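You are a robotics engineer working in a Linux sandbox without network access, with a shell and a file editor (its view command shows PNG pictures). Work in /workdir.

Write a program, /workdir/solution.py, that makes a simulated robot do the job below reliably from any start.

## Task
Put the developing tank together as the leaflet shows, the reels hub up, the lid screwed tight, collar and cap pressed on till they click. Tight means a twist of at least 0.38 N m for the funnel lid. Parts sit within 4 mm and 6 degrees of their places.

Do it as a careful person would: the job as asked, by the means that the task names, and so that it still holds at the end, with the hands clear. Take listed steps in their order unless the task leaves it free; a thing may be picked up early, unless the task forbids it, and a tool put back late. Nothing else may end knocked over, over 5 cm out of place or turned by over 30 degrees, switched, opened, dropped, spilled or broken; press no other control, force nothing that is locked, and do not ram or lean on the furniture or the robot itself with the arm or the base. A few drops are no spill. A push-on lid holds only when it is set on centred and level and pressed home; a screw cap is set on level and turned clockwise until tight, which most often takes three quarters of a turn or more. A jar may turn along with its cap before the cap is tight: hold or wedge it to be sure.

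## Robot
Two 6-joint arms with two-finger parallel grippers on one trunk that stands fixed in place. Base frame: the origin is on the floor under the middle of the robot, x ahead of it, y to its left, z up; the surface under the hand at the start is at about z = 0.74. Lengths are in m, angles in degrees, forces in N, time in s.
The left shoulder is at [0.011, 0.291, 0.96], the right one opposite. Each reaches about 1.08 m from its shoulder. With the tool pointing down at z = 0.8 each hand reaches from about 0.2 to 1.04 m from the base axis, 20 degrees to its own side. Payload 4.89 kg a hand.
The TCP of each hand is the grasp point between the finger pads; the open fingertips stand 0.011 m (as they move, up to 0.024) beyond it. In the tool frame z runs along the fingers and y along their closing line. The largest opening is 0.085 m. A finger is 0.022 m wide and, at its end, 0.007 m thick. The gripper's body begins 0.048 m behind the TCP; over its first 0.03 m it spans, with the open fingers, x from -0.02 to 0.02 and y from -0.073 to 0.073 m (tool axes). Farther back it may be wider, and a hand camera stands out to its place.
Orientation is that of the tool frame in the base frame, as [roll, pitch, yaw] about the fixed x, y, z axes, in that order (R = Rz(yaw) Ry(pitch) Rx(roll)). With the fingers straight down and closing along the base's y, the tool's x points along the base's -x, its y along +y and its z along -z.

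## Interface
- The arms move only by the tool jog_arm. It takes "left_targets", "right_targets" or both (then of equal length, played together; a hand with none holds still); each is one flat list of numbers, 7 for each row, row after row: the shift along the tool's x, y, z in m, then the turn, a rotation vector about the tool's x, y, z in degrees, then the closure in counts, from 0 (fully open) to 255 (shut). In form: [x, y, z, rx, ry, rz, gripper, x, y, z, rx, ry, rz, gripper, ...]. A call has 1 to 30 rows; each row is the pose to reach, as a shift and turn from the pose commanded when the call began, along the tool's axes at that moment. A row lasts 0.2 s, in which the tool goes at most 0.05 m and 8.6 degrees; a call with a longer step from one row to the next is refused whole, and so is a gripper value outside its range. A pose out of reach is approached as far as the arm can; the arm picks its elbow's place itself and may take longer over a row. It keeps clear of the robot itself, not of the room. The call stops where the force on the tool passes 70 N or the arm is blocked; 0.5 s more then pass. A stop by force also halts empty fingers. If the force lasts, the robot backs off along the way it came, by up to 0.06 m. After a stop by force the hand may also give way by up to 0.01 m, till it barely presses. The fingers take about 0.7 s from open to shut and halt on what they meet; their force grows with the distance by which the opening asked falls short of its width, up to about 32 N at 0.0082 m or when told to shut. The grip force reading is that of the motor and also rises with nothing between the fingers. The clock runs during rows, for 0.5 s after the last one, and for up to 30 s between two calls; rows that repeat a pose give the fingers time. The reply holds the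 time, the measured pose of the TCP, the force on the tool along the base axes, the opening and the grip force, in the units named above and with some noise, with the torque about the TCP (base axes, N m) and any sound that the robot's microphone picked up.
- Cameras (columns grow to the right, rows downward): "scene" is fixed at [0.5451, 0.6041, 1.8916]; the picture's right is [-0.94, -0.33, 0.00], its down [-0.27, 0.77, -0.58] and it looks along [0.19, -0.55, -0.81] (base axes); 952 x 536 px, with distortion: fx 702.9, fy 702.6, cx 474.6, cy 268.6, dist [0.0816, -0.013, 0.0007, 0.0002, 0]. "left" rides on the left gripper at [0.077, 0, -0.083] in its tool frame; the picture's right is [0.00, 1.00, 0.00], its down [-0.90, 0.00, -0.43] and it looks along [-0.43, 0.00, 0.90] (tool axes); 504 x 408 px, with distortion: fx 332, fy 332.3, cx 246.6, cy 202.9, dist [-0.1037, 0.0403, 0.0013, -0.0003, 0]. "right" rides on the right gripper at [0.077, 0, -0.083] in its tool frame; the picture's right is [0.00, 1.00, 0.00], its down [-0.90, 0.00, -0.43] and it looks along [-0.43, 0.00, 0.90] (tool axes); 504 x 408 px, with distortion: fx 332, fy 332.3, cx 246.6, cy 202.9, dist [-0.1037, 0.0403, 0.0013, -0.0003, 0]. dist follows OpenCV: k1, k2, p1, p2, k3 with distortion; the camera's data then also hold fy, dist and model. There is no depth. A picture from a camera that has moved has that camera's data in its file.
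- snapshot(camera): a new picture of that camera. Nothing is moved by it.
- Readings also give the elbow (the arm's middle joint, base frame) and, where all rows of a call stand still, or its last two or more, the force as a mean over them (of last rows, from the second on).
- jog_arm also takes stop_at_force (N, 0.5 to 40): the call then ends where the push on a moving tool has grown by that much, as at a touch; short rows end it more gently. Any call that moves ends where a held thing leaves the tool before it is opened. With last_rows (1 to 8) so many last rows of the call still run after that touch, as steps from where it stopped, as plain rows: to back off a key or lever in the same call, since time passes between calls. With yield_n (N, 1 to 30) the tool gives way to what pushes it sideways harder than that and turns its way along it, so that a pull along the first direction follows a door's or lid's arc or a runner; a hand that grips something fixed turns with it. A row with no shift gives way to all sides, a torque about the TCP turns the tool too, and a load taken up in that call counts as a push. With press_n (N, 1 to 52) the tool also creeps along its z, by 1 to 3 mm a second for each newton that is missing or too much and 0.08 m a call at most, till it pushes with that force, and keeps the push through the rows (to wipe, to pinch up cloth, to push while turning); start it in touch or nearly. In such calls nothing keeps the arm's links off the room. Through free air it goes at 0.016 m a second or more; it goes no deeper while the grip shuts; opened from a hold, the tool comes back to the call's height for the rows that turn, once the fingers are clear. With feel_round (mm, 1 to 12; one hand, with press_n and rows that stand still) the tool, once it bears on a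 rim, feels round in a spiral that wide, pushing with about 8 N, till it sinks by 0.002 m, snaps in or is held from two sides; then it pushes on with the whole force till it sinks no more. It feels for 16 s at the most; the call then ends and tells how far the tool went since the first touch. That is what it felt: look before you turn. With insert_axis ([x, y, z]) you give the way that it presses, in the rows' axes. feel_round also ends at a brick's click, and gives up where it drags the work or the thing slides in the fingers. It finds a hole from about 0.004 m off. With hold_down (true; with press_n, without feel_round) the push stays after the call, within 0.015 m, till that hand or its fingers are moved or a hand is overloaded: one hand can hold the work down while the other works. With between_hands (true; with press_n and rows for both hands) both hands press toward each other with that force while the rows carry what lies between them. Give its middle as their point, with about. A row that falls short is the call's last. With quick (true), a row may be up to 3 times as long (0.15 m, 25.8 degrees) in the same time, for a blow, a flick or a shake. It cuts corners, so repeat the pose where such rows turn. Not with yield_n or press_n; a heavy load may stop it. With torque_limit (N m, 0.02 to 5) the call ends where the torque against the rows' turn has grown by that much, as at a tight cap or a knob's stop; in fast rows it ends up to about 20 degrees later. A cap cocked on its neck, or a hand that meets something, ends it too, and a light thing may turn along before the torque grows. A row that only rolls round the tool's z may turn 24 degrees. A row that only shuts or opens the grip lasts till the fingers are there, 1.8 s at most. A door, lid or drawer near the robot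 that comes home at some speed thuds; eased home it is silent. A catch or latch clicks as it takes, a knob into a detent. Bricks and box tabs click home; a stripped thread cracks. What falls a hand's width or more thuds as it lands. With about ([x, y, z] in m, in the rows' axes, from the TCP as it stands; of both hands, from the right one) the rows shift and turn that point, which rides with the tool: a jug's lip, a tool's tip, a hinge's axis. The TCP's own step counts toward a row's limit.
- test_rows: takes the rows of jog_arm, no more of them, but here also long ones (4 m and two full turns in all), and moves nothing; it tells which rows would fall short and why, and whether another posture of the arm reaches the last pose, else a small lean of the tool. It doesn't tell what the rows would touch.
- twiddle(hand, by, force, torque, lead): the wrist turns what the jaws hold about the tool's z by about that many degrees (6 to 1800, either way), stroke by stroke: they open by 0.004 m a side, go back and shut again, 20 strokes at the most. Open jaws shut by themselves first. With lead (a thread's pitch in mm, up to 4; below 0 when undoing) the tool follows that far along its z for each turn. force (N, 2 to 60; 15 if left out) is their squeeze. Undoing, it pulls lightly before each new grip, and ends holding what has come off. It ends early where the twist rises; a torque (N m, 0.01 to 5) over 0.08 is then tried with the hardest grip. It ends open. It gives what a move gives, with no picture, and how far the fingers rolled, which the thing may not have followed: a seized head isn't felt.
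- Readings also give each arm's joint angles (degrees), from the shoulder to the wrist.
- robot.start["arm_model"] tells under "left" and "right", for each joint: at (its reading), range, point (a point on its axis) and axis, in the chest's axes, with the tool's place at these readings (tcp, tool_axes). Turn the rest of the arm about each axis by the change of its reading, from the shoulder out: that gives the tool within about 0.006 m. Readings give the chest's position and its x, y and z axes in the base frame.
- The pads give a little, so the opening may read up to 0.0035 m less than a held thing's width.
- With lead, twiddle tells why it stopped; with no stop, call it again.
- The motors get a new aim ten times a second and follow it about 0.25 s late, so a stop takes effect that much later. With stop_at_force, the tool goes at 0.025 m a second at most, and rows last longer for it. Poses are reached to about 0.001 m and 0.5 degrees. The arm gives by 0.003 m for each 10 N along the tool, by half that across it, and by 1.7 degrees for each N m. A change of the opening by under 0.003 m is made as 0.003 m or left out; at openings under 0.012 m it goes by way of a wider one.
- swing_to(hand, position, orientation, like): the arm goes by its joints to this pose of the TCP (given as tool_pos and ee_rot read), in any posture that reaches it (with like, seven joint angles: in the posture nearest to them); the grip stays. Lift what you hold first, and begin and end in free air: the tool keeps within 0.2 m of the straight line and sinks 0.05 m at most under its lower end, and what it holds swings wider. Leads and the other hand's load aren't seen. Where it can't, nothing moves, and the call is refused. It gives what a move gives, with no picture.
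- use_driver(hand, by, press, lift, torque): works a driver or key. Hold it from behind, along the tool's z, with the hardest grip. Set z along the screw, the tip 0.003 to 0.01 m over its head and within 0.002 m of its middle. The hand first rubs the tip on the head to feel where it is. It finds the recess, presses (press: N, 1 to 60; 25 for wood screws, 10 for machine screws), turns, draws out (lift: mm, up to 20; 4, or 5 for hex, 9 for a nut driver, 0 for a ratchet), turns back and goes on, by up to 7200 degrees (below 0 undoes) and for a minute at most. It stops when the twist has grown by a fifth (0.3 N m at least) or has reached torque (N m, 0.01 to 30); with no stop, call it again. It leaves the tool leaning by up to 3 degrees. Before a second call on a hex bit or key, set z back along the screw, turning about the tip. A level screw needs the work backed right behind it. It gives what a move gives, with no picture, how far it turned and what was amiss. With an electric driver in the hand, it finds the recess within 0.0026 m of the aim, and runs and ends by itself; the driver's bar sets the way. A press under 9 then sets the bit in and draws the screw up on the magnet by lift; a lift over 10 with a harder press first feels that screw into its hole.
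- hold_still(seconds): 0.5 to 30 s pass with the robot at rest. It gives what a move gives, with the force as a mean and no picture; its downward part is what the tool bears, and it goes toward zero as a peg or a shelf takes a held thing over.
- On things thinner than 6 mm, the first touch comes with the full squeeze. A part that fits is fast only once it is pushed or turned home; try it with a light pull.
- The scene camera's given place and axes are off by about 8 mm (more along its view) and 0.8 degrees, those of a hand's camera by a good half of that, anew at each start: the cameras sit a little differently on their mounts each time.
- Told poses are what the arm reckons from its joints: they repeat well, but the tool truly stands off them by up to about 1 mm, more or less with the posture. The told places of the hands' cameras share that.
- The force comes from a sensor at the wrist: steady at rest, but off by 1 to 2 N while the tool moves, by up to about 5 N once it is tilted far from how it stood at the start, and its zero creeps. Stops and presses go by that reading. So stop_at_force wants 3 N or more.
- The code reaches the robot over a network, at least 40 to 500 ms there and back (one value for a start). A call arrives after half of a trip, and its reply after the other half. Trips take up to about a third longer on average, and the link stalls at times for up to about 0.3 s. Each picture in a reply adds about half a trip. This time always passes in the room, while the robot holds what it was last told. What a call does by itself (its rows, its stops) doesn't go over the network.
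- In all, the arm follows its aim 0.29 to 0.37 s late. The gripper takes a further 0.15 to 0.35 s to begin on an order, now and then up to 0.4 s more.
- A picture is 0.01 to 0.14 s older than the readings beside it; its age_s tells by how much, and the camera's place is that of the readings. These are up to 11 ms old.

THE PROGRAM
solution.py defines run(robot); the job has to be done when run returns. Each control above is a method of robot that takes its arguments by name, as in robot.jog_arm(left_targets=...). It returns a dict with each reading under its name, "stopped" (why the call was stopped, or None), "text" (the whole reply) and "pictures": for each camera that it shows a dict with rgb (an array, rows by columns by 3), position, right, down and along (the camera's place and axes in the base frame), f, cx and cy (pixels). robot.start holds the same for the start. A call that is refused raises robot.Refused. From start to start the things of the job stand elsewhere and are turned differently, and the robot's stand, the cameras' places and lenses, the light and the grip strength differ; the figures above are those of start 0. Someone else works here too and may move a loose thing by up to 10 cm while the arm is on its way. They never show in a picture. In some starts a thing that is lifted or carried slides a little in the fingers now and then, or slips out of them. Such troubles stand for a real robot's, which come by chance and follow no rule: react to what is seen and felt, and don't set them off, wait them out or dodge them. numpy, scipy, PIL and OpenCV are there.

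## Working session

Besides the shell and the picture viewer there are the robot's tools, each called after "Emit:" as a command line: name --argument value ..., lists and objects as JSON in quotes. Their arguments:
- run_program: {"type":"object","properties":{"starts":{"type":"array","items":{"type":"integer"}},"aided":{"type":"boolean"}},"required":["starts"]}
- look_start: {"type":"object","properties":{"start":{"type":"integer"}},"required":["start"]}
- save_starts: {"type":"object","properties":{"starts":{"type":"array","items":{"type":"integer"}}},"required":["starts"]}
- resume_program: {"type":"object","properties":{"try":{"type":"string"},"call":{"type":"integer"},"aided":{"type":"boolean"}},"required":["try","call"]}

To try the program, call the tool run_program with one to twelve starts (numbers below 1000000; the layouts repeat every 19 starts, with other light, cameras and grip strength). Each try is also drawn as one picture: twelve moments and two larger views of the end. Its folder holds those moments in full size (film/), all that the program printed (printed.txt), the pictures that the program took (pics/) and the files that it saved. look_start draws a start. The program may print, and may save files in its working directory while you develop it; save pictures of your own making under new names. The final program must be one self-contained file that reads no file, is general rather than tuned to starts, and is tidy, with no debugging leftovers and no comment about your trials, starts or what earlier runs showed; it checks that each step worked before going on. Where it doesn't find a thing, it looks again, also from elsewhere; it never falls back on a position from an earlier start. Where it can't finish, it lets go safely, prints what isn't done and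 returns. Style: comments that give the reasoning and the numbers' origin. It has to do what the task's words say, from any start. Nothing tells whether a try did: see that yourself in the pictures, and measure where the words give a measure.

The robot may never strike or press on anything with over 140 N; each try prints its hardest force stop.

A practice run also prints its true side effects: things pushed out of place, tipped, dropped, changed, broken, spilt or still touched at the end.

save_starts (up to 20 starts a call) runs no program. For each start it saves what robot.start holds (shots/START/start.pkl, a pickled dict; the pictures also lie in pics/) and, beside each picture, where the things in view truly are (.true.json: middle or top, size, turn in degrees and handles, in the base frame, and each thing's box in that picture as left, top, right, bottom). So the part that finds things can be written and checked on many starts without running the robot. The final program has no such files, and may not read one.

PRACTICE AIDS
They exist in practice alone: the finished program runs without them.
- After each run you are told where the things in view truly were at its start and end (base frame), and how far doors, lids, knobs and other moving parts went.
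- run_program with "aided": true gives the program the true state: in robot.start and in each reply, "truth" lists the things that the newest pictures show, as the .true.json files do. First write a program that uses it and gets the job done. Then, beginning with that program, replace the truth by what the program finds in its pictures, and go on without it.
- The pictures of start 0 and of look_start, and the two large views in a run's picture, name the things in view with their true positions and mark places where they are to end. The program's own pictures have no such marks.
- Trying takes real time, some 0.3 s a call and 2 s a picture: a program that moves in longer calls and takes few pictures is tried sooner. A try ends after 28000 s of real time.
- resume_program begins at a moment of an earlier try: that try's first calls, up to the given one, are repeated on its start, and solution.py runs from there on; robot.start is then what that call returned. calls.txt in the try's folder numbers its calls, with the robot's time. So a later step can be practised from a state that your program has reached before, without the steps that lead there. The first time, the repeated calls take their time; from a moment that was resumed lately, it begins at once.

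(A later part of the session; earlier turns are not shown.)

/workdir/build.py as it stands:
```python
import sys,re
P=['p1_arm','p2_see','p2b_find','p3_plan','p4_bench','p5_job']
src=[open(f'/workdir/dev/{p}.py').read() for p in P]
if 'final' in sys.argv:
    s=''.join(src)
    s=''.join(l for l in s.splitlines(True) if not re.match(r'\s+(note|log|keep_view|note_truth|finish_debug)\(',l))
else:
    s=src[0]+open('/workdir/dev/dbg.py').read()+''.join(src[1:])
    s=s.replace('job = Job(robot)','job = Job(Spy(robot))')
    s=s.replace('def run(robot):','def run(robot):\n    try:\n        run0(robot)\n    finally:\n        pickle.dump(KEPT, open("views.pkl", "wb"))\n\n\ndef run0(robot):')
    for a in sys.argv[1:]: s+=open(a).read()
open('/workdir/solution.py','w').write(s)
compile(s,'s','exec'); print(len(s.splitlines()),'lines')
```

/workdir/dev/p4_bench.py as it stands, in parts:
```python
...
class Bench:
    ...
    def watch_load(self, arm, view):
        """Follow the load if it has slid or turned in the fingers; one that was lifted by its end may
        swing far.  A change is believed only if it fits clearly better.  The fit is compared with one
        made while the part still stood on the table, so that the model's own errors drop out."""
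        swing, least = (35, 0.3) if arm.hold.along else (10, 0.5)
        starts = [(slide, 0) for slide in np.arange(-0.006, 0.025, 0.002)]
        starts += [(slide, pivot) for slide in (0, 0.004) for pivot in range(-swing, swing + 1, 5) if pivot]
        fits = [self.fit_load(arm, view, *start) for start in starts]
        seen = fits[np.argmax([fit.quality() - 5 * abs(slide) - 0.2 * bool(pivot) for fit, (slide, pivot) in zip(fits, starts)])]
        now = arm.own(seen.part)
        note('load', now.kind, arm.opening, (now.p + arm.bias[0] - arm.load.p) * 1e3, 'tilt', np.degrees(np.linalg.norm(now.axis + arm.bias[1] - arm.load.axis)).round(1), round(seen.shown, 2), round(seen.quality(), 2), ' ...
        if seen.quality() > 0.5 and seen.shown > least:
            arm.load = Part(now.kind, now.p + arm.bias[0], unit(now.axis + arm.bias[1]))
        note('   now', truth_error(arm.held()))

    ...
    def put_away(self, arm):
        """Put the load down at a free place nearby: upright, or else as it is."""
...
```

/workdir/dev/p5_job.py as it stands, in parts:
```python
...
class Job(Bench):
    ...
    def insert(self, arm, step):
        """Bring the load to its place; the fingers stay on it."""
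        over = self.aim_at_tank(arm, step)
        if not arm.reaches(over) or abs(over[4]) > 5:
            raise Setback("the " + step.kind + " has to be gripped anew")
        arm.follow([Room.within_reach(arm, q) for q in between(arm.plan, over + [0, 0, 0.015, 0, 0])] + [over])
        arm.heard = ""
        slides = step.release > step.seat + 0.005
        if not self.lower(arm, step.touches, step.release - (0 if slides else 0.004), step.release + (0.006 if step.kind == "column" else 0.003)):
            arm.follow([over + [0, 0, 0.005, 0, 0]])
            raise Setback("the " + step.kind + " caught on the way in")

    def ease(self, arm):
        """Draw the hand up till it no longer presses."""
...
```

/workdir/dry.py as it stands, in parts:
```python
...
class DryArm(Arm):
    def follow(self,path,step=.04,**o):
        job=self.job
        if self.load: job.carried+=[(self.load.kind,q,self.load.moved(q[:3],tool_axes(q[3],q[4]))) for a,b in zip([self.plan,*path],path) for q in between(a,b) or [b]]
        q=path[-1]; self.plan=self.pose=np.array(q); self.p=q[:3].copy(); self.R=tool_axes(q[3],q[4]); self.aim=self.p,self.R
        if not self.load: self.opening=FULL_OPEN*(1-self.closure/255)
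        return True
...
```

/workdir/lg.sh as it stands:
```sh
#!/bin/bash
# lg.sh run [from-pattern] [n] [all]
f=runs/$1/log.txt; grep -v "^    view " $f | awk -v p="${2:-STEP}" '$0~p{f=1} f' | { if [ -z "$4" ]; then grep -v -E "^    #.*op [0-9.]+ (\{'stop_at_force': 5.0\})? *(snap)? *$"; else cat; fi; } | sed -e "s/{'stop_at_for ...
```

Emit:
run_program --starts '[11,9]' --aided true

```text
start 11: the program ran to its end; ended at 698 s after 318 calls; force stops 0; side effects: none; picture: runs/032_start11/film.png
truly, at the start (base frame, m): developing tank middle [0.798, 0.107, 0.813], turned 113.0 degrees; centre column middle [0.668, 0.019, 0.807], turned -152.0 degrees; film reel middle [0.986, 0.438, 0.767], turned -167.0 degrees; film reel middle [0.774, 0.371, 0.767], turned -94.0 degrees; stirring rod middle [0.907, -0.281, 0.773], turned 159.0 degrees; reel collar middle [0.661, -0.089, 0.746], turned 44.0 degrees; funnel lid middle [0.873, -0.158, 0.762], turned 73.0 degrees; tank cap middle [0.698, -0.196, 0.748], turned 163.0 degrees
truly, at the end (base frame, m): developing tank middle [0.802, 0.107, 0.813], turned 116.0 degrees; funnel lid middle [0.802, 0.107, 0.894], turned -114.0 degrees; tank cap middle [0.802, 0.107, 0.912], turned 96.0 degrees
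Trying again: the collar wasn't seen where it had been
Trying again: something is in the way on the table
Trying again: the lid wasn't gripped well
Trying again: the lid wasn't seen where it had been
Trying again: the cap wasn't seen where it had been
Trying again: the cap lies upside down
Trying again: the cap wasn't seen where it had been
Trying again: the cap lies upside down
Trying again: the cap wasn't seen where it had been
Trying again: the cap lies upside down
The tank is put together.

start 9: the program ran to its end; ended at 493 s after 218 calls; force stops 0; side effects: none; picture: runs/032_start9/film.png
truly, at the start (base frame, m): developing tank middle [0.878, 0.212, 0.813], turned 13.0 degrees; centre column middle [0.666, 0.13, 0.807], turned 142.0 degrees; film reel middle [0.896, 0.488, 0.767], turned -24.0 degrees; film reel middle [0.726, 0.48, 0.767], turned -144.0 degrees; stirring rod middle [0.805, 0.062, 0.773], turned 82.0 degrees; reel collar middle [0.908, 0.378, 0.746], turned 97.0 degrees; funnel lid middle [0.885, -0.078, 0.762], turned 91.0 degrees; tank cap middle [0.719, 0.016, 0.748], turned 168.0 degrees; rod holder middle [0.77, -0.19, 0.755], turned -90.0 degrees
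truly, at the end (base frame, m): developing tank middle [0.881, 0.211, 0.813], turned 15.0 degrees; funnel lid middle [0.881, 0.211, 0.894], turned -176.0 degrees; tank cap middle [0.881, 0.211, 0.912], turned 104.0 degrees
Trying again: the collar wasn't seen where it had been
Trying again: the cap wasn't seen where it had been
The tank is put together.
```

```bash
cd /workdir && ./lg.sh 032_start11 "STEP collar" 200 | grep -v "^ now\|^ offset\|^ clarity\|^inspect\|^column top" | cut -c1-190 | head -90; grep -h "truth" runs/032_start9/log.txt | tail -1
```

```text
STEP collar
spot collar [-4.39 3.35 0. ] 1.0 0.1 ERR [ 2.03 3.16 -10.8 ] tilt 90
refound collar [-1.9 -4.73 18.7 ] [-0.67 0.75 0. ] ERR [-0.28 0.45 0.7 ] tilt 90
SETBACK the collar wasn't seen where it had been
relay collar left -48.16286973549839 30 -60 [ 0.69 -0.11 0.74] [0. 0. 1.]
spot collar [ 0.71 -0.37 0. ] 1.0 0.79 ERR [ 0.23 -0.1 0.7 ] tilt 90
gripped collar 0.0379 [0.39 0.03 0. ] 0.77 0.61 ERR [0.72 0.02 0.7 ] tilt 90
 MOVED collar [0.692, -0.107, 0.773] tilt 178 from [0.669, -0.109, 0.784]
load collar 0.0379 [0.36 0.03 0.29] tilt 0.0 0.77 0.75 was ERR [-0.24 -0.76 -0.64] tilt 178
 #112 l 0.6860 -0.1176 0.7765 -120.4 -60.1 F [ 0.9 2.5 -2.9] T [ 0.12 -0.15 0.02] op 0.0379 saf4.0 row 2 (left hand): touch 
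lowered collar 0.0129 0.011 [ 0.9 2.5 -2.9]
 MOVED collar [0.692, -0.108, 0.761] tilt 178 from [0.692, -0.107, 0.773]
load collar 0.0379 [-0.41 -0.06 0.74] tilt 0.0 0.77 0.62 was ERR [ 0.02 -0.57 -0.3 ] tilt 178
SETBACK something is in the way on the table
 MOVED collar [0.703, 0.013, 0.773] tilt 178 from [0.661, -0.089, 0.746]
load collar 0.0379 [ 1.8 0.07 -2.68] tilt 0.1 0.75 0.88 was ERR [ 0.38 -0.7 -0.72] tilt 178
 #118 l 0.6981 0.0041 0.7624 -119.7 -59.7 F [ 0.8 2.6 -3.7] T [ 0.16 -0.13 0.01] op 0.0379 saf4.0 row 6 (left hand): touch 
lowered collar 0.001 0.011 [ 0.8 2.6 -3.7]
 MOVED collar [0.704, 0.014, 0.746] tilt 180 from [0.703, 0.013, 0.773]
spot collar [1.44 2.49 0. ] 1.0 0.89 ERR [1.05 0.61 1.2 ] tilt 180
gripped collar 0.0377 [-0.04 0.45 0. ] 0.71 0.96 ERR [1.06 0.87 0.2 ] tilt 180
 MOVED collar [0.833, 0.02, 0.934] tilt 180 from [0.703, 0.013, 0.773]
load collar 0.0377 [-0. 0.05 0.28] tilt 0.0 0.7 0.82 was ERR [1.35 0.49 1.1 ] tilt 180
spot tank [-0.38 0.31 0. ] 0.84 0.93 ERR [ 1.3 0.22 -0.35] tilt 0
 #130 l 0.7988 0.1060 0.8834 -3.1 0.2 F [0.3 0.2 0.3] T [-0.05 0.04 0.02] op 0.0377 saf4.0 row 12 (left hand): touch 
lowered collar 0.1173 0.121 [0.3 0.2 0.3]
 #134 l 0.8003 0.1062 0.8922 -3.1 0.7 F [-3.7 0.8 33.7] T [ 0.03 0.18 -0.01] op 0.0288 {'press_n': 35} snap
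pressed collar -0.0029 snap
 #136 l 0.7991 0.1066 0.8928 -3.1 -0.1 F [ 0.1 0.3 -0.9] T [-0.05 -0.01 -0.01] op 0.0276 row 1 (left hand): the held thing left the tool snap
 MOVED collar [0.798, 0.106, 0.863] tilt 180 from [0.833, 0.02, 0.934]
 truth [('tank', [0, 0], 0.74, 0), ('column', [0, -1], 0.744, 0), ('reel', [0, 0], 0.802, 0), ('reel', [0, -1], 0.748, 0), ('collar', [0, -1], 0.856, 180)]
STEP lid
relay lid right 0 0 0 [ 0.78 -0.07 0.74] [0. 0. 1.]
spot lid [ 0.14 -0.05 0. ] 1.0 0.99 ERR [0.11 0.07 0.85] tilt 0
SETBACK the lid wasn't gripped well
relay lid right 0 0 0 [ 0.78 -0.07 0.74] [0. 0. 1.]
 MOVED lid [0.775, -0.144, 0.762] tilt 0 from [0.873, -0.158, 0.762]
spot lid [0. 0. 0.] 1.0 0.0 ERR [ 98.11 -13.93 0.85] tilt 0
refound lid [-97.67 13.62 0. ] [0. 0. 1.] ERR [ 0.45 -0.3 0.85] tilt 0
SETBACK the lid wasn't seen where it had been
relay lid right -45 0 0 [ 0.78 -0.07 0.74] [0. 0. 1.]
spot lid [ 0.28 -0.02 0. ] 1.0 0.98 ERR [ 0.72 -0.32 0.85] tilt 0
gripped lid 0.0475 [0.07 0.15 0. ] 0.75 0.96 ERR [0.34 0.38 0.85] tilt 0
load lid 0.0475 [0. 0.04 0.01] tilt 0.0 0.76 0.85 was ERR [ 0.09 -0.21 0.75] tilt 0
 #160 r 0.7768 -0.0720 0.7800 -0.1 -0.0 F [ 0.8 -0.1 0.4] T [ 0.05 0.14 -0.02] op 0.0475 saf4.0 row 6 (right hand): touch 
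lowered lid -0.0001 0.011 [ 0.8 -0.1 0.4]
 MOVED lid [0.776, -0.072, 0.762] tilt 0 from [0.776, -0.072, 0.787]
spot lid [-1.32 0.92 0. ] 1.0 0.91 ERR [-0.9 1.11 0.85] tilt 0
gripped lid 0.0473 [-0.48 -0.18 0. ] 0.75 0.67 ERR [-0.49 1.64 0.85] tilt 0
load lid 0.0473 [-0. 0.07 0.31] tilt 0.0 0.74 0.7 was ERR [-1.9 0.36 1.05] tilt 0
spot collar [-1.67 0.93 0. ] 0.77 0.6 ERR [-0.41 1.3 0.2 ] tilt 180
 #173 l 0.7983 0.1076 0.9162 131.9 0.0 F [-0.3 0.3 0.1] T [-0.05 -0.04 0.03] op 0.0473 saf4.0 row 12 (left hand): touch 
lowered lid 0.1352 0.138 [-0.3 0.3 0.1]
 #174 l 0.7984 0.1076 0.9162 131.9 -0.1 F [-1.7 1.3 11. ] T [-0.08 0.1 0.01] op 0.0473 {'press_n': 12} 
 #175 l 0.7995 0.1078 0.9157 87.0 -0.0 F [-0.2 2.8 10.4] T [-0.05 0.12 0.1 ] op 0.0473 {'press_n': 12} 
 #176 l 0.7995 0.1073 0.9142 86.7 -0.0 F [-2.8 3.3 48.1] T [ 0.1 0.73 -0.07] op 0.0473 {'press_n': 50} 
 #177 l 0.7997 0.1056 0.9118 -83.0 0.2 F [-1. -3.4 48.6] T [0. 0.59 0.1 ] op 0.0473 {'press_n': 50, 'torque_limit': 0.12} 
 #178 l 0.8009 0.1062 0.9117 -119.1 -0.1 F [-0.4 1. 2.3] T [-0.07 0.06 -0.09] op 0.0473 {'press_n': 50, 'torque_limit': 0.12} row 9 (left hand): the torque grew by the amount asked 
 #179 l 0.8012 0.1060 0.9114 -118.9 -0.1 F [-7.1 3.2 48.6] T [ 0.09 0.7 -0.05] op 0.0473 {'press_n': 50} 
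 #180 l 0.8012 0.1060 0.9114 -124.0 -0.2 F [-4.2 1.5 47.9] T [0.06 0.74 0.53] op 0.0473 {'press_n': 50} 
tight 0.54 251.10000000000002
 MOVED tank [0.802, 0.107, 0.813] tilt 0 from [0.798, 0.107, 0.813]
 MOVED collar [0.802, 0.107, 0.863] tilt 180 from [0.798, 0.106, 0.863]
 truth [('tank', [0, 0], 0.74, 0), ('column', [0, 0], 0.744, 0), ('reel', [-1, 0], 0.802, 0), ('reel', [-1, 0], 0.748, 0), ('collar', [0, 0], 0.856, 180), ('lid', [0, 0], 0.872, 0)]
STEP rod
relay rod right 0 0 0 [ 0.74 -0.12 0.74] [0. 0. 1.]
spot rod [-0. -0.11 0. ] 1.0 0.76 ERR [0.65 0.46 0.25] tilt 0
gripped rod 0.0187 [ 0.51 -0.22 0. ] 0.59 0.83 ERR [ 1.17 -0.22 -0.75] tilt 1
load rod 0.0187 [ 0. -0.21 -0.01] tilt 0.0 0.59 0.91 was ERR [ 0.67 -0.72 -0.65] tilt 1
 #196 r 0.7405 -0.1197 0.8164 -0.1 -0.0 F [0.9 0.2 1. ] T [-0.01 0.1 0. ] op 0.0187 saf4.0 row 6 (right hand): touch 
lowered rod 0.0005 0.011 [0.9 0.2 1. ]
 MOVED rod [0.739, -0.12, 0.773] tilt 0 from [0.739, -0.12, 0.797]
spot rod [ 0.48 -0.29 0. ] 1.0 0.79 ERR [ 2.14 -0.42 -0.75] tilt 0
gripped rod 0.0187 [0.35 0.17 0. ] 0.57 0.71 ERR [ 2.5 -0.37 -0.75] tilt 0
load rod 0.0187 [ 0. 0.12 -0.07] tilt 0.0 0.57 0.98 was ERR [ 1.5 -0.56 -0.95] tilt 0
spot lid [1.5 1.15 0. ] 1.0 0.92 ERR [ 0.46 -0.16 0.85] tilt 0
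 #209 l 0.8018 0.1066 0.9416 -18.3 -0.3 F [ 0. 0.2 -0.5] T [-0.02 -0.01 0.02] op 0.0187 saf4.0 
lowered rod 0.1269 0.13 [ 0. 0.2 -0.5]
 truth [('tank', [0, 0], 0.74, 0), ('column', [0, 0], 0.744, 0), ('reel', [-1, 0], 0.802, 0), ('reel', [-1, 0], 0.748, 0), ('rod', [-1, 0], 0.845, 0), ('collar', [0, 0], 0.856, 180), ('lid',
STEP cap
spot cap [-1.02 -8.32 0. ] 1.0 0.15 ERR [ -4.48 -16.22 -19.25] tilt 90
refound cap [ 3.02 0.8 28. ] [-0.01 1. 0. ] ERR [-0.5 1.65 0. ] tilt 90
SETBACK the cap wasn't seen where it had been
relay cap right 90.3199995256306 -45 45 [ 0.68 -0.18 0.74] [0. 0. 1.]
spot cap [0.41 0.34 0. ] 1.0 0.9 ERR [-0.1 1.99 0. ] tilt 90
gripped cap 0.0552 [-0.27 -0.97 0. ] 0.62 0.69 ERR [-0.24 1.02 0. ] tilt 90
 MOVED cap [0.681, -0.18, 0.772] tilt 180 from [0.698, -0.196, 0.748]
load cap 0.0552 [-1.38 -0.09 -0.31] tilt 3.5 0.56 1.0 was ERR [-0.17 -0.2 2.12] tilt 180
 #227 r 0.6802 -0.1866 0.7688 89.8 41.6 F [ 0.6 -1.4 -1.3] T [0.27 0.02 0.08] op 0.0552 saf4.0 row 5 (right hand): touch 
lowered cap 0.0031 0.011 [ 0.6 -1.4 -1.3]
  truth [('tank', [0, 0], 0.74, 0), ('column', [2, 0], 0.744, 0), ('reel', [2, 1], 0.748, 0), ('reel', [2, 0], 0.802, 0), ('rod', [1, 0], 0.845, 0), ('lid', [0, 0], 0.872, 0), ('cap', [0, 0], 0.905, 0)]
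```

```bash
cd /workdir && ./lg.sh 032_start11 "STEP cap" 200 | grep -v "^ offset\|^ clarity\|^inspect\|^column top" | cut -c1-150 | sed -n 12,75p
```

```text
lowered cap 0.0031 0.011 [ 0.6 -1.4 -1.3]
 MOVED cap [0.68, -0.181, 0.748] tilt 180 from [0.698, -0.196, 0.748]
SETBACK the cap lies upside down
relay cap right 30 -45 45.0 [ 0.68 -0.19 0.77] [ 0. 1. -0.]
spot cap [-0.99 -0.18 0. ] 1.0 0.68 ERR [-0.22 0.21 -1.25] tilt 180
gripped cap 0.0559 [0.04 0.12 0. ] 0.76 0.67 ERR [-0.4 -0.28 -1.25] tilt 180
 MOVED cap [0.68, -0.18, 0.793] tilt 90 from [0.681, -0.18, 0.772]
load cap 0.0559 [-1.4 0.25 -0.04] tilt 8.5 0.76 0.71 was ERR [0.61 1.67 0.28] tilt 90
 now ERR [0.35 2.53 0.01] tilt 90
 #243 r 0.6800 -0.2008 0.7776 89.9 53.9 F [ 1. -1.3 0.2] T [0.27 0.05 0.14] op 0.0559 saf4.0 row 6 (right hand): touch 
lowered cap 0.0011 0.011 [ 1. -1.3 0.2]
relay cap right 90.0 -45 45 [ 0.66 -0.19 0.74] [0. 0. 1.]
 MOVED cap [0.69, -0.145, 0.748] tilt 180 from [0.68, -0.18, 0.748]
spot cap [0. 0. 0.] 1.0 0.0 ERR [-10.31 -33.75 20. ] tilt 180
refound cap [ 10.74 42.96 -28. ] [0. 0. 1.] ERR [0.43 0.47 0.75] tilt 180
SETBACK the cap wasn't seen where it had been
SETBACK the cap lies upside down
relay cap right -60 -45 45.0 [ 0.69 -0.15 0.77] [ 0. 1. -0.]
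spot cap [ 1.2 -0.23 0. ] 1.0 0.68 ERR [ 0.6 0.33 -1.25] tilt 180
gripped cap 0.0559 [0.23 0.08 0. ] 0.75 0.5 ERR [ 0.77 0.37 -1.25] tilt 180
 MOVED cap [0.692, -0.145, 0.792] tilt 90 from [0.68, -0.18, 0.793]
load cap 0.0559 [-1.44 -0.09 0.31] tilt 6.8 0.72 0.66 was ERR [-0.31 1.95 0.61] tilt 90
 now ERR [-0.22 3.12 0.36] tilt 90
 #263 r 0.6930 -0.1641 0.7773 89.8 52.1 F [ 1.5 -1.3 -0.1] T [0.28 0.1 0.18] op 0.0559 saf4.0 row 6 (right hand): touch 
lowered cap 0.0009 0.011 [ 1.5 -1.3 -0.1]
relay cap left 90.0 -45 45 [ 0.69 -0.16 0.74] [0. 0. 1.]
 MOVED cap [0.695, -0.11, 0.748] tilt 180 from [0.69, -0.145, 0.748]
spot cap [0. 0. 0.] 1.0 0.0 ERR [ -2.1 -33.02 20. ] tilt 180
refound cap [ 1.97 42.39 -28. ] [0. 0. 1.] ERR [-0.13 0.62 0.75] tilt 180
SETBACK the cap wasn't seen where it had been
SETBACK the cap lies upside down
relay cap right -15 -45 45.0 [ 0.69 -0.12 0.77] [ 0. 1. -0.]
spot cap [-0.42 1.35 0. ] 1.0 0.7 ERR [-0.2 -0.34 -1.25] tilt 180
gripped cap 0.0552 [0.19 0.25 0. ] 0.73 0.71 ERR [ 0.06 0.21 -1.25] tilt 180
 MOVED cap [0.692, -0.108, 0.793] tilt 90 from [0.692, -0.145, 0.792]
load cap 0.0552 [-0.66 -0.33 0.74] tilt 0.0 0.7 0.57 was ERR [-0.09 1.27 0.59] tilt 90
 now ERR [0.24 2.25 0.53] tilt 90
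 #283 r 0.6919 -0.1266 0.7777 90.0 44.9 F [ 0.4 -1.2 -0.6] T [ 0.26 -0.02 0.03] op 0.0552 saf4.0 row 6 (right hand): touch 
lowered cap -0.0001 0.011 [ 0.4 -1.2 -0.6]
relay cap left 90.0 -45 45 [ 0.69 -0.12 0.74] [0. 0. 1.]
 MOVED cap [0.692, -0.109, 0.768] tilt 90 from [0.695, -0.11, 0.748]
spot cap [-0.97 0.54 0. ] 1.0 1.0 ERR [-1.07 2.89 0. ] tilt 90
gripped cap 0.0552 [-0.42 -0.15 0. ] 0.64 1.0 ERR [-0.5 2.74 0. ] tilt 90
load cap 0.0552 [ 0.04 0. -0.09] tilt 0.0 0.64 1.0 was ERR [0.44 0.8 2.82] tilt 0
 now ERR [0.42 0.89 2.86] tilt 0
 #296 l 0.6901 -0.1138 0.7680 -75.0 45.0 F [-2.3 -1. 2.8] T [ 0.28 -0.25 0.32] op 0.0552 saf4.0 row 6 (left hand): touch 
lowered cap 0.0017 0.011 [-2.3 -1. 2.8]
 MOVED cap [0.692, -0.121, 0.748] tilt 0 from [0.695, -0.11, 0.748]
spot cap [ 1.68 -0.75 0. ] 1.0 0.98 ERR [1.73 0.09 0.75] tilt 0
gripped cap 0.0557 [0.2 0.3 0. ] 0.61 0.96 ERR [ 2.05 -0.18 0.75] tilt 0
load cap 0.0557 [-0. 0.04 0.03] tilt 0.0 0.62 1.0 was ERR [ 1.39 -1.34 0.85] tilt 0
 now ERR [ 1.41 -1.31 0.82] tilt 0
spot lid [-0.08 -0.34 0. ] 1.0 0.85 ERR [ 0.71 -0.39 0.85] tilt 0
 #308 l 0.8029 0.1061 0.9292 -33.3 0.2 F [ 0. -0.3 0.9] T [ 0.03 -0.02 0.01] op 0.0557 saf4.0 row 12 (left hand): touch 
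lowered cap 0.1654 0.1685 [ 0. -0.3 0.9]
 #312 l 0.8031 0.1058 0.9429 -33.3 0.3 F [-3.3 0.7 35.1] T [0.01 0.24 0.01] op 0.0283 {'press_n': 35} snap
pressed cap -0.0028 snap
 truth [('tank', [0, 0], 0.74, 0), ('column', [0, 0], 0.744, 0), ('reel', [0, 1], 0.802, 0), ('reel', [0, 0], 0.748, 0), ('rod', [-1, 1], 0.845, 0), (
```

```bash
cd /workdir && cat > /tmp/e.py <<'EOF'
import sys; sys.path.insert(0,'/workdir'); from ed import *
sub('p4','''        swing, least = (35, 0.3) if arm.hold.along else (10, 0.5)
''','''        swing, least = (35, 0.3) if arm.hold.along else (10, 0.5)
        swing *= arm.load.shape.height > 0.02       # the pads cover the whole height of a flat part
''')
sub('p5','''            arm.follow([over + [0, 0, 0.005, 0, 0]])
''','''            arm.follow([over + [0, 0, 0.005, 0, 0]])
            if self.whim:
                self.put_away(arm)      # it may sit in the fingers in a way that the pictures don't show
''')
EOF
python3 /tmp/e.py; python3 build.py; cp -r dev dev_bak5
```

```text
1634 lines
```

Emit:
run_program --starts '[66,67,68,69,70,71,72,73,74,75,76,77]' --aided true

```text
start 66: the program ran to its end; ended at 330 s after 153 calls; force stops 0; side effects: none; picture: runs/033_start66/film.png
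truly, at the start (base frame, m): developing tank middle [0.878, 0.212, 0.813], turned 13.0 degrees; centre column middle [0.666, 0.131, 0.807], turned 142.0 degrees; film reel middle [0.896, 0.488, 0.767], turned -24.0 degrees; film reel middle [0.726, 0.481, 0.767], turned -144.0 degrees; stirring rod middle [0.805, 0.062, 0.773], turned 82.0 degrees; reel collar middle [0.908, 0.378, 0.746], turned 97.0 degrees; funnel lid middle [0.885, -0.078, 0.762], turned 91.0 degrees; tank cap middle [0.719, 0.016, 0.748], turned 168.0 degrees
truly, at the end (base frame, m): developing tank middle [0.882, 0.213, 0.813], turned 17.0 degrees; funnel lid middle [0.882, 0.213, 0.894], turned -144.0 degrees; tank cap middle [0.882, 0.213, 0.912], turned 144.0 degrees
Trying again: the reel wasn't seen where it had been
The tank is put together.

start 67: the program ran to its end; ended at 384 s after 176 calls; force stops 0; side effects: none; picture: runs/033_start67/film.png
truly, at the start (base frame, m): developing tank middle [0.855, 0.073, 0.813], turned -143.0 degrees; centre column middle [0.685, 0.014, 0.807], turned 13.0 degrees; film reel middle [0.899, 0.239, 0.767], turned -9.0 degrees; film reel middle [0.772, 0.338, 0.767], turned -77.0 degrees; stirring rod middle [0.95, -0.265, 0.773], turned 171.0 degrees; reel collar middle [0.772, -0.074, 0.746], turned 25.0 degrees; funnel lid middle [0.842, -0.193, 0.762], turned 6.0 degrees; tank cap middle [0.706, -0.167, 0.748], turned 57.0 degrees; rod holder middle [0.77, -0.34, 0.755], turned -90.0 degrees
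truly, at the end (base frame, m): developing tank middle [0.84, 0.084, 0.813], turned -141.0 degrees; funnel lid middle [0.84, 0.084, 0.894], turned 150.0 degrees; tank cap middle [0.84, 0.084, 0.912], turned 8.0 degrees
The tank is put together.

start 68: the program ran to its end; ended at 393 s after 178 calls; force stops 0; side effects: none; picture: runs/033_start68/film.png
truly, at the start (base frame, m): developing tank middle [0.798, 0.107, 0.813], turned 113.0 degrees; centre column middle [0.668, 0.019, 0.807], turned -152.0 degrees; film reel middle [0.986, 0.438, 0.767], turned -167.0 degrees; film reel middle [0.774, 0.371, 0.767], turned -94.0 degrees; stirring rod middle [0.907, -0.281, 0.773], turned 159.0 degrees; reel collar middle [0.661, -0.089, 0.746], turned 44.0 degrees; funnel lid middle [0.873, -0.158, 0.762], turned 73.0 degrees; tank cap middle [0.698, -0.196, 0.748], turned 163.0 degrees
truly, at the end (base frame, m): developing tank middle [0.802, 0.107, 0.813], turned 114.0 degrees; funnel lid middle [0.802, 0.107, 0.894], turned -174.0 degrees; tank cap middle [0.802, 0.107, 0.912], turned 130.0 degrees
The tank is put together.

start 69: the program ran to its end; ended at 382 s after 190 calls; force stops 0; side effects: none; picture: runs/033_start69/film.png
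truly, at the start (base frame, m): developing tank middle [0.897, -0.116, 0.813], turned 19.0 degrees; centre column middle [0.908, 0.067, 0.807], turned 50.0 degrees; film reel middle [0.901, 0.336, 0.767], turned 144.0 degrees; film reel middle [0.703, 0.097, 0.767], turned 137.0 degrees; stirring rod middle [0.86, -0.4, 0.773], turned 45.0 degrees; reel collar middle [0.827, 0.008, 0.746], turned -20.0 degrees; funnel lid middle [0.855, -0.278, 0.762], turned -75.0 degrees; tank cap middle [0.713, -0.147, 0.748], turned -32.0 degrees
truly, at the end (base frame, m): developing tank middle [0.85, -0.121, 0.813], turned 25.0 degrees; film reel middle [0.85, -0.121, 0.829], turned -130.0 degrees; reel collar middle [0.85, -0.121, 0.863], turned -55.0 degrees; funnel lid middle [0.85, -0.121, 0.894], turned 42.0 degrees; tank cap middle [0.85, -0.121, 0.912], turned -55.0 degrees
Trying again: the reel slipped out of the fingers
Trying again: the lid wasn't seen where it had been
The tank is put together.

start 70: the program ran to its end; ended at 453 s after 201 calls; force stops 0; side effects: none; picture: runs/033_start70/film.png
truly, at the start (base frame, m): developing tank middle [0.923, 0.195, 0.813], turned -170.0 degrees; centre column middle [0.778, 0.138, 0.807], turned 78.0 degrees; film reel middle [0.877, 0.422, 0.767], turned -136.0 degrees; film reel middle [0.705, 0.378, 0.767], turned 151.0 degrees; stirring rod middle [0.83, -0.367, 0.773], turned 21.0 degrees; reel collar middle [0.76, -0.019, 0.746], turned -44.0 degrees; funnel lid middle [0.907, 0.015, 0.762], turned -149.0 degrees; tank cap middle [0.836, -0.185, 0.748], turned -119.0 degrees; rod holder middle [0.77, -0.29, 0.755], turned -90.0 degrees
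truly, at the end (base frame, m): developing tank middle [0.887, 0.231, 0.813], turned -166.0 degrees; funnel lid middle [0.887, 0.231, 0.894], turned -39.0 degrees; tank cap middle [0.886, 0.231, 0.914], turned -144.0 degrees
Trying again: the cap wasn't seen where it had been
The tank is put together.

start 71: the program ran to its end; ended at 396 s after 200 calls; force stops 0; side effects: none; picture: runs/033_start71/film.png
truly, at the start (base frame, m): developing tank middle [0.882, -0.049, 0.813], turned -179.0 degrees; centre column middle [0.837, 0.065, 0.807], turned -76.0 degrees; film reel middle [0.918, 0.327, 0.767], turned 115.0 degrees; film reel middle [0.733, -0.041, 0.767], turned 93.0 degrees; stirring rod middle [0.893, -0.353, 0.773], turned -39.0 degrees; reel collar middle [0.948, 0.187, 0.746], turned -141.0 degrees; funnel lid middle [0.914, -0.24, 0.762], turned 97.0 degrees; tank cap middle [0.685, -0.156, 0.748], turned -20.0 degrees; rod holder middle [0.77, -0.39, 0.755], turned -90.0 degrees
truly, at the end (base frame, m): developing tank middle [0.743, 0.168, 0.813], turned -162.0 degrees; funnel lid middle [0.743, 0.168, 0.894], turned -147.0 degrees; tank cap middle [0.743, 0.168, 0.912], turned -64.0 degrees; rod holder middle [0.77, -0.39, 0.755], turned -90.0 degrees
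Trying again: the reel slipped out of the fingers
The tank is put together.

start 72: the program ran to its end; ended at 312 s after 161 calls; force stops 0; side effects: none; picture: runs/033_start72/film.png
truly, at the start (base frame, m): developing tank middle [0.76, 0.169, 0.813], turned -148.0 degrees; centre column middle [0.696, 0.447, 0.807], turned 49.0 degrees; film reel middle [1.088, 0.304, 0.767], turned -55.0 degrees; film reel middle [0.936, 0.178, 0.767], turned -119.0 degrees; stirring rod middle [0.847, -0.241, 0.773], turned -12.0 degrees; reel collar middle [0.956, 0.337, 0.746], turned -105.0 degrees; funnel lid middle [0.794, -0.043, 0.762], turned -116.0 degrees; tank cap middle [0.666, -0.099, 0.748], turned 104.0 degrees; rod holder middle [0.77, -0.24, 0.755], turned -90.0 degrees
truly, at the end (base frame, m): developing tank middle [0.765, 0.168, 0.813], turned -147.0 degrees; funnel lid middle [0.765, 0.168, 0.894], turned 3.0 degrees; tank cap middle [0.765, 0.168, 0.912], turned 90.0 degrees
The tank is put together.

start 73: the program ran to its end; ended at 440 s after 181 calls; force stops 0; side effects: none; picture: runs/033_start73/film.png
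truly, at the start (base frame, m): developing tank middle [0.87, -0.01, 0.813], turned 11.0 degrees; centre column middle [0.669, 0.103, 0.807], turned 113.0 degrees; film reel middle [0.962, 0.3, 0.767], turned 108.0 degrees; film reel middle [0.701, 0.305, 0.767], turned -6.0 degrees; stirring rod middle [0.733, -0.1, 0.773], turned 164.0 degrees; reel collar middle [0.694, 0.015, 0.746], turned -7.0 degrees; funnel lid middle [0.908, -0.191, 0.762], turned -91.0 degrees; tank cap middle [0.762, 0.195, 0.748], turned -51.0 degrees
truly, at the end (base frame, m): developing tank middle [0.816, 0.058, 0.813], turned 58.0 degrees; funnel lid middle [0.816, 0.058, 0.894], turned 23.0 degrees; tank cap middle [0.816, 0.058, 0.912], turned -27.0 degrees
Trying again: the tank wasn't seen where it had been
The tank is put together.

start 74: the program ran to its end; ended at 444 s after 213 calls; force stops 0; side effects: none; picture: runs/033_start74/film.png
truly, at the start (base frame, m): developing tank middle [0.921, 0.238, 0.813], turned 153.0 degrees; centre column middle [0.735, 0.026, 0.807], turned 168.0 degrees; film reel middle [0.717, 0.171, 0.767], turned -56.0 degrees; film reel middle [1.033, 0.057, 0.767], turned -91.0 degrees; stirring rod middle [0.69, -0.164, 0.773], turned -32.0 degrees; reel collar middle [1.009, 0.358, 0.746], turned 15.0 degrees; funnel lid middle [0.881, 0.072, 0.762], turned -6.0 degrees; tank cap middle [0.903, -0.041, 0.748], turned -92.0 degrees; rod holder middle [0.82, -0.29, 0.755], turned -90.0 degrees
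truly, at the end (base frame, m): developing tank middle [0.865, 0.241, 0.813], turned 155.0 degrees; funnel lid middle [0.865, 0.241, 0.894], turned 101.0 degrees; tank cap middle [0.865, 0.241, 0.912], turned -115.0 degrees
The tank is put together.

start 75: the program ran to its end; ended at 448 s after 208 calls; force stops 0; side effects: none; picture: runs/033_start75/film.png
truly, at the start (base frame, m): developing tank middle [0.861, 0.069, 0.813], turned -60.0 degrees; centre column middle [1.025, 0.068, 0.807], turned -19.0 degrees; film reel middle [0.903, 0.319, 0.767], turned 143.0 degrees; film reel middle [0.723, 0.249, 0.767], turned 35.0 degrees; stirring rod middle [0.908, -0.284, 0.773], turned 48.0 degrees; reel collar middle [0.724, -0.102, 0.746], turned 48.0 degrees; funnel lid middle [0.881, -0.159, 0.762], turned 34.0 degrees; tank cap middle [1.056, -0.07, 0.748], turned -118.0 degrees; rod holder middle [0.82, -0.29, 0.755], turned -90.0 degrees
truly, at the end (base frame, m): developing tank middle [0.852, 0.12, 0.813], turned -57.0 degrees; funnel lid middle [0.852, 0.12, 0.894], turned 149.0 degrees; tank cap middle [0.852, 0.12, 0.912], turned -155.0 degrees
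The tank is put together.

start 76: the program ran to its end; ended at 389 s after 195 calls; force stops 0; side effects: none; picture: runs/033_start76/film.png
truly, at the start (base frame, m): developing tank middle [0.739, -0.211, 0.813], turned 2.0 degrees; centre column middle [0.999, -0.111, 0.807], turned -41.0 degrees; film reel middle [0.832, -0.001, 0.767], turned -129.0 degrees; film reel middle [0.791, 0.171, 0.767], turned 11.0 degrees; stirring rod middle [0.885, -0.162, 0.773], turned 125.0 degrees; reel collar middle [0.715, 0.027, 0.746], turned 151.0 degrees; funnel lid middle [0.973, -0.274, 0.762], turned 17.0 degrees; tank cap middle [0.695, -0.064, 0.748], turned -34.0 degrees; rod holder middle [0.77, -0.39, 0.755], turned -90.0 degrees
truly, at the end (base frame, m): developing tank middle [0.744, -0.21, 0.813], turned 0.0 degrees; film reel middle [0.746, -0.21, 0.829], turned -5.0 degrees; reel collar middle [0.746, -0.21, 0.863], turned 137.0 degrees; funnel lid middle [0.744, -0.21, 0.894], turned 30.0 degrees; tank cap middle [0.744, -0.21, 0.912], turned -18.0 degrees; rod holder middle [0.77, -0.39, 0.755], turned -90.0 degrees
Trying again: the rod has to be gripped anew
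The tank is put together.

start 77: the program ran to its end; ended at 438 s after 230 calls; force stops 0; side effects: none; picture: runs/033_start77/film.png
truly, at the start (base frame, m): developing tank middle [0.838, -0.061, 0.813], turned -96.0 degrees; centre column middle [0.955, -0.182, 0.807], turned -33.0 degrees; film reel middle [0.84, 0.273, 0.767], turned 119.0 degrees; film reel middle [0.772, 0.122, 0.767], turned 178.0 degrees; stirring rod middle [0.806, -0.2, 0.773], turned 69.0 degrees; reel collar middle [0.899, 0.065, 0.746], turned -171.0 degrees; funnel lid middle [0.875, -0.36, 0.762], turned -4.0 degrees; tank cap middle [0.663, -0.101, 0.748], turned 129.0 degrees; rod holder middle [0.77, -0.39, 0.755], turned -90.0 degrees
truly, at the end (base frame, m): developing tank middle [0.831, -0.057, 0.813], turned -98.0 degrees; reel collar middle [0.831, -0.056, 0.863], turned -62.0 degrees; funnel lid middle [0.831, -0.057, 0.894], turned 147.0 degrees; tank cap middle [0.831, -0.057, 0.912], turned 96.0 degrees; rod holder middle [0.758, -0.391, 0.755], turned -77.0 degrees
Trying again: the reel slipped out of the fingers
Trying again: the reel slipped out of the fingers
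Trying again: the lid slipped out of the fingers
The tank is put together.
```

```bash
cd /workdir; echo "--70"; ./lg.sh 033_start70 "STEP cap" 60 all | cut -c1-190 | tail -22; echo "--73"; grep -n "MOVED tank\|tight\|press_n': 50\|SETBACK" runs/033_start73/log.txt | sed 's/  */ /g' | cut -c1-170
```

```text
--70
 #185 r 0.7396 -0.1197 0.7645 -0.3 0.1 F [0.5 0.6 0.1] T [-0.08 0.05 0.02] op 0.0844 
 #186 r 0.7394 -0.1196 0.8124 -0.3 0.1 F [-0.1 0.8 -0.7] T [-0.12 -0.04 0. ] op 0.0844 
 #187 r 0.5508 -0.5513 1.0985 0.3 0.2 F [-0.1 1.1 -0.3] T [-0.16 -0.02 0.02] op 0.0844 
 #188 l 0.7389 -0.1210 0.8105 -0.1 -0.1 F [ 0. -0.2 0.5] T [0.03 0.02 0. ] op 0.0852 
 MOVED cap [0.739, -0.12, 0.748] tilt 0 from [0.739, -0.12, 0.773]
spot cap [-0.15 -0.41 0. ] 1.0 0.95 ERR [ 0.73 -0.62 0.75] tilt 0
 #190 l 0.7390 -0.1209 0.7631 -0.1 -0.0 F [ 0.2 -0.4 0.1] T [0.06 0.06 0.04] op 0.0852 saf5.0 
 #191 l 0.7389 -0.1209 0.7632 -0.1 -0.0 F [ 0. -0.2 0.3] T [0.04 0.04 0.04] op 0.0556 
gripped cap 0.0556 [0.02 0.01 0. ] 0.63 0.85 ERR [ 0.74 -0.89 0.75] tilt 0
 #193 l 0.7395 -0.1209 0.7833 -0.1 -0.0 F [ 0.2 -0.4 -0.2] T [ 0.03 0.05 -0.01] op 0.0556 
 #194 l 0.8878 0.1372 0.9808 -23.6 -0.1 F [ 0.1 0.2 -0.5] T [-0.03 0.04 -0.01] op 0.0556 
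load cap 0.0556 [0. 0.16 0.04] tilt 0.0 0.63 1.0 was ERR [ 0.57 -1.07 0.35] tilt 0
 now ERR [ 0.64 -0.92 0.31] tilt 0
spot lid [0.44 0.08 0. ] 1.0 0.93 ERR [ 0.06 -0.84 0.85] tilt 0
 #196 l 0.8865 0.2305 0.9513 -23.6 -0.1 F [ 0.4 -0.4 0. ] T [0.03 0.1 0.02] op 0.0556 
 #197 l 0.8866 0.2302 0.9290 -23.6 -0.1 F [-0.5 0.2 1.5] T [-0.05 -0.01 0.01] op 0.0556 saf4.0 row 12 (left hand): touch 
lowered cap 0.1657 0.1685 [-0.5 0.2 1.5]
 #198 l 0.8866 0.2302 0.9290 -23.6 -0.1 F [0.1 0.2 0.1] T [-0.05 0.05 0. ] op 0.0744 snap
 #199 l 0.8861 0.2303 0.9789 -23.6 -0.0 F [ 0.3 0. -0.1] T [ 0.02 0.07 -0.01] op 0.0744 snap
inspect cap tank [ 0.02 -0.13 0. ] 0.52 1.0
 truth [('tank', [0, 0], 0.74, 0), ('column', [1, 0], 0.744, 0), ('reel', [0, 0], 0.802, 0), ('reel', [0, 0], 0.748, 0), ('rod', [-1, 0], 0.845, 0), ('collar', [1, 0], 0.856, 0), ('lid', [0,
 clarity cap 0.73
--73
27: MOVED tank [0.852, -0.085, 0.813] tilt 0 from [0.87, -0.01, 0.813]
33:SETBACK the tank wasn't seen where it had been
56: MOVED tank [0.813, 0.059, 0.813] tilt 0 from [0.812, 0.06, 0.838]
220: #139 l 0.8129 0.0601 0.9138 83.7 -0.2 F [-5. 2.9 48.4] T [0.1 0.71 0.01] op 0.0479 {'press_n': 50} 
221: #140 l 0.8141 0.0580 0.9118 -85.9 -0.1 F [-3.4 3.1 48.8] T [-0.19 0.64 0.07] op 0.0479 {'press_n': 50, 'torque_limit': 0.12} 
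222: #141 l 0.8145 0.0579 0.9116 -121.1 -0.1 F [0. 1.2 3. ] T [-0.11 0.07 -0.1 ] op 0.0479 {'press_n': 50, 'torque_limit': 0.12} row 8 (left hand): the torque grew by the
223: #142 l 0.8147 0.0577 0.9114 -120.9 -0.2 F [-5.5 3. 47.6] T [ 0.16 0.65 -0.08] op 0.0479 {'press_n': 50} 
224: #143 l 0.8149 0.0578 0.9113 -125.6 -0.2 F [-6.1 1. 49.7] T [0.11 0.73 0.5 ] op 0.0479 {'press_n': 50} 
225:tight 0.54 249.89999999999998
```

```bash
cd /workdir && echo "--76"; ./lg.sh 033_start76 "STEP rod" 14 | cut -c1-170; echo "--77"; grep -n -B1 -A3 "SETBACK the lid\|MOVED holder" runs/033_start77/log.txt | sed 's/  */ /g' | cut -c1-170 | head -30
```

```text
--76
STEP rod
spot rod [-0.52 0.05 0. ] 1.0 0.88 ERR [-0.39 0.81 0.25] tilt 0
gripped rod 0.0189 [-0.28 0.07 0. ] 0.59 0.92 ERR [-0.65 0.87 0.25] tilt 1
load rod 0.0189 [-5.54 -0.25 -0.02] tilt 5.5 0.57 0.75 was ERR [-0.53 0.51 -0.05] tilt 0
 now ERR [-1.35 -1.73 -0.16] tilt 0
spot lid [-0.56 -0.55 0. ] 1.0 0.87 ERR [-0.51 0.36 0.85] tilt 0
SETBACK the rod has to be gripped anew
 MOVED rod [0.837, -0.298, 0.797] tilt 6 from [0.885, -0.162, 0.773]
load rod 0.0189 [ 5.29 0.37 -0.3 ] tilt 4.9 0.58 0.99 was ERR [-0.81 -1.66 0.55] tilt 6
 now ERR [-0.44 0.72 1.22] tilt 6
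 #161 r 0.8365 -0.3010 0.8164 -90.1 -0.3 F [ 0. -0.4 1. ] T [ 0.08 0. -0.01] op 0.0189 saf4.0 row 6 (right hand): touch 
lowered rod 0.0017 0.011 [ 0. -0.4 1. ]
 MOVED rod [0.837, -0.3, 0.773] tilt 0 from [0.837, -0.298, 0.797]
spot rod [0.8 1.2 0. ] 1.0 0.73 ERR [ 0.14 0.96 -0.75] tilt 0
--77
274- #169 r 0.7208 -0.2390 0.8318 156.9 -0.2 F [0.3 0.6 0.6] T [-0.1 0.06 -0.01] op 0.03 row 7 (right hand): the held thing left the tool snap
275:SETBACK the lid slipped out of the fingers
276- #170 r 0.7210 -0.2389 0.8320 156.9 -0.1 F [ 0.3 0.4 -0.3] T [-0.08 0.03 -0.01] op 0.042 snap
277- #171 r 0.7210 -0.2389 0.8523 156.9 -0.2 F [ 0.9 0.8 -0.1] T [-0.11 0.14 -0.01] op 0.042 snap
278- #172 r 0.7210 -0.2389 0.8522 156.9 -0.2 F [0.9 0.9 0. ] T [-0.12 0.13 0. ] op 0.0852 snap
--
280- MOVED lid [0.802, -0.298, 0.762] tilt 0 from [0.875, -0.36, 0.762]
281: MOVED holder [0.758, -0.391, 0.755] tilt 0 from [0.77, -0.39, 0.755]
282- view 50 #174
283-refound lid [ 80.28 -59.13 0. ] [0. 0. 1.] ERR [-0.5 -0.47 0.85] tilt 0
284- #175 r 0.8013 -0.2983 0.8406 105.1 0.1 F [ 0. 1.2 -0.5] T [-0.19 -0.03 0.02] op 0.0752 snap
```

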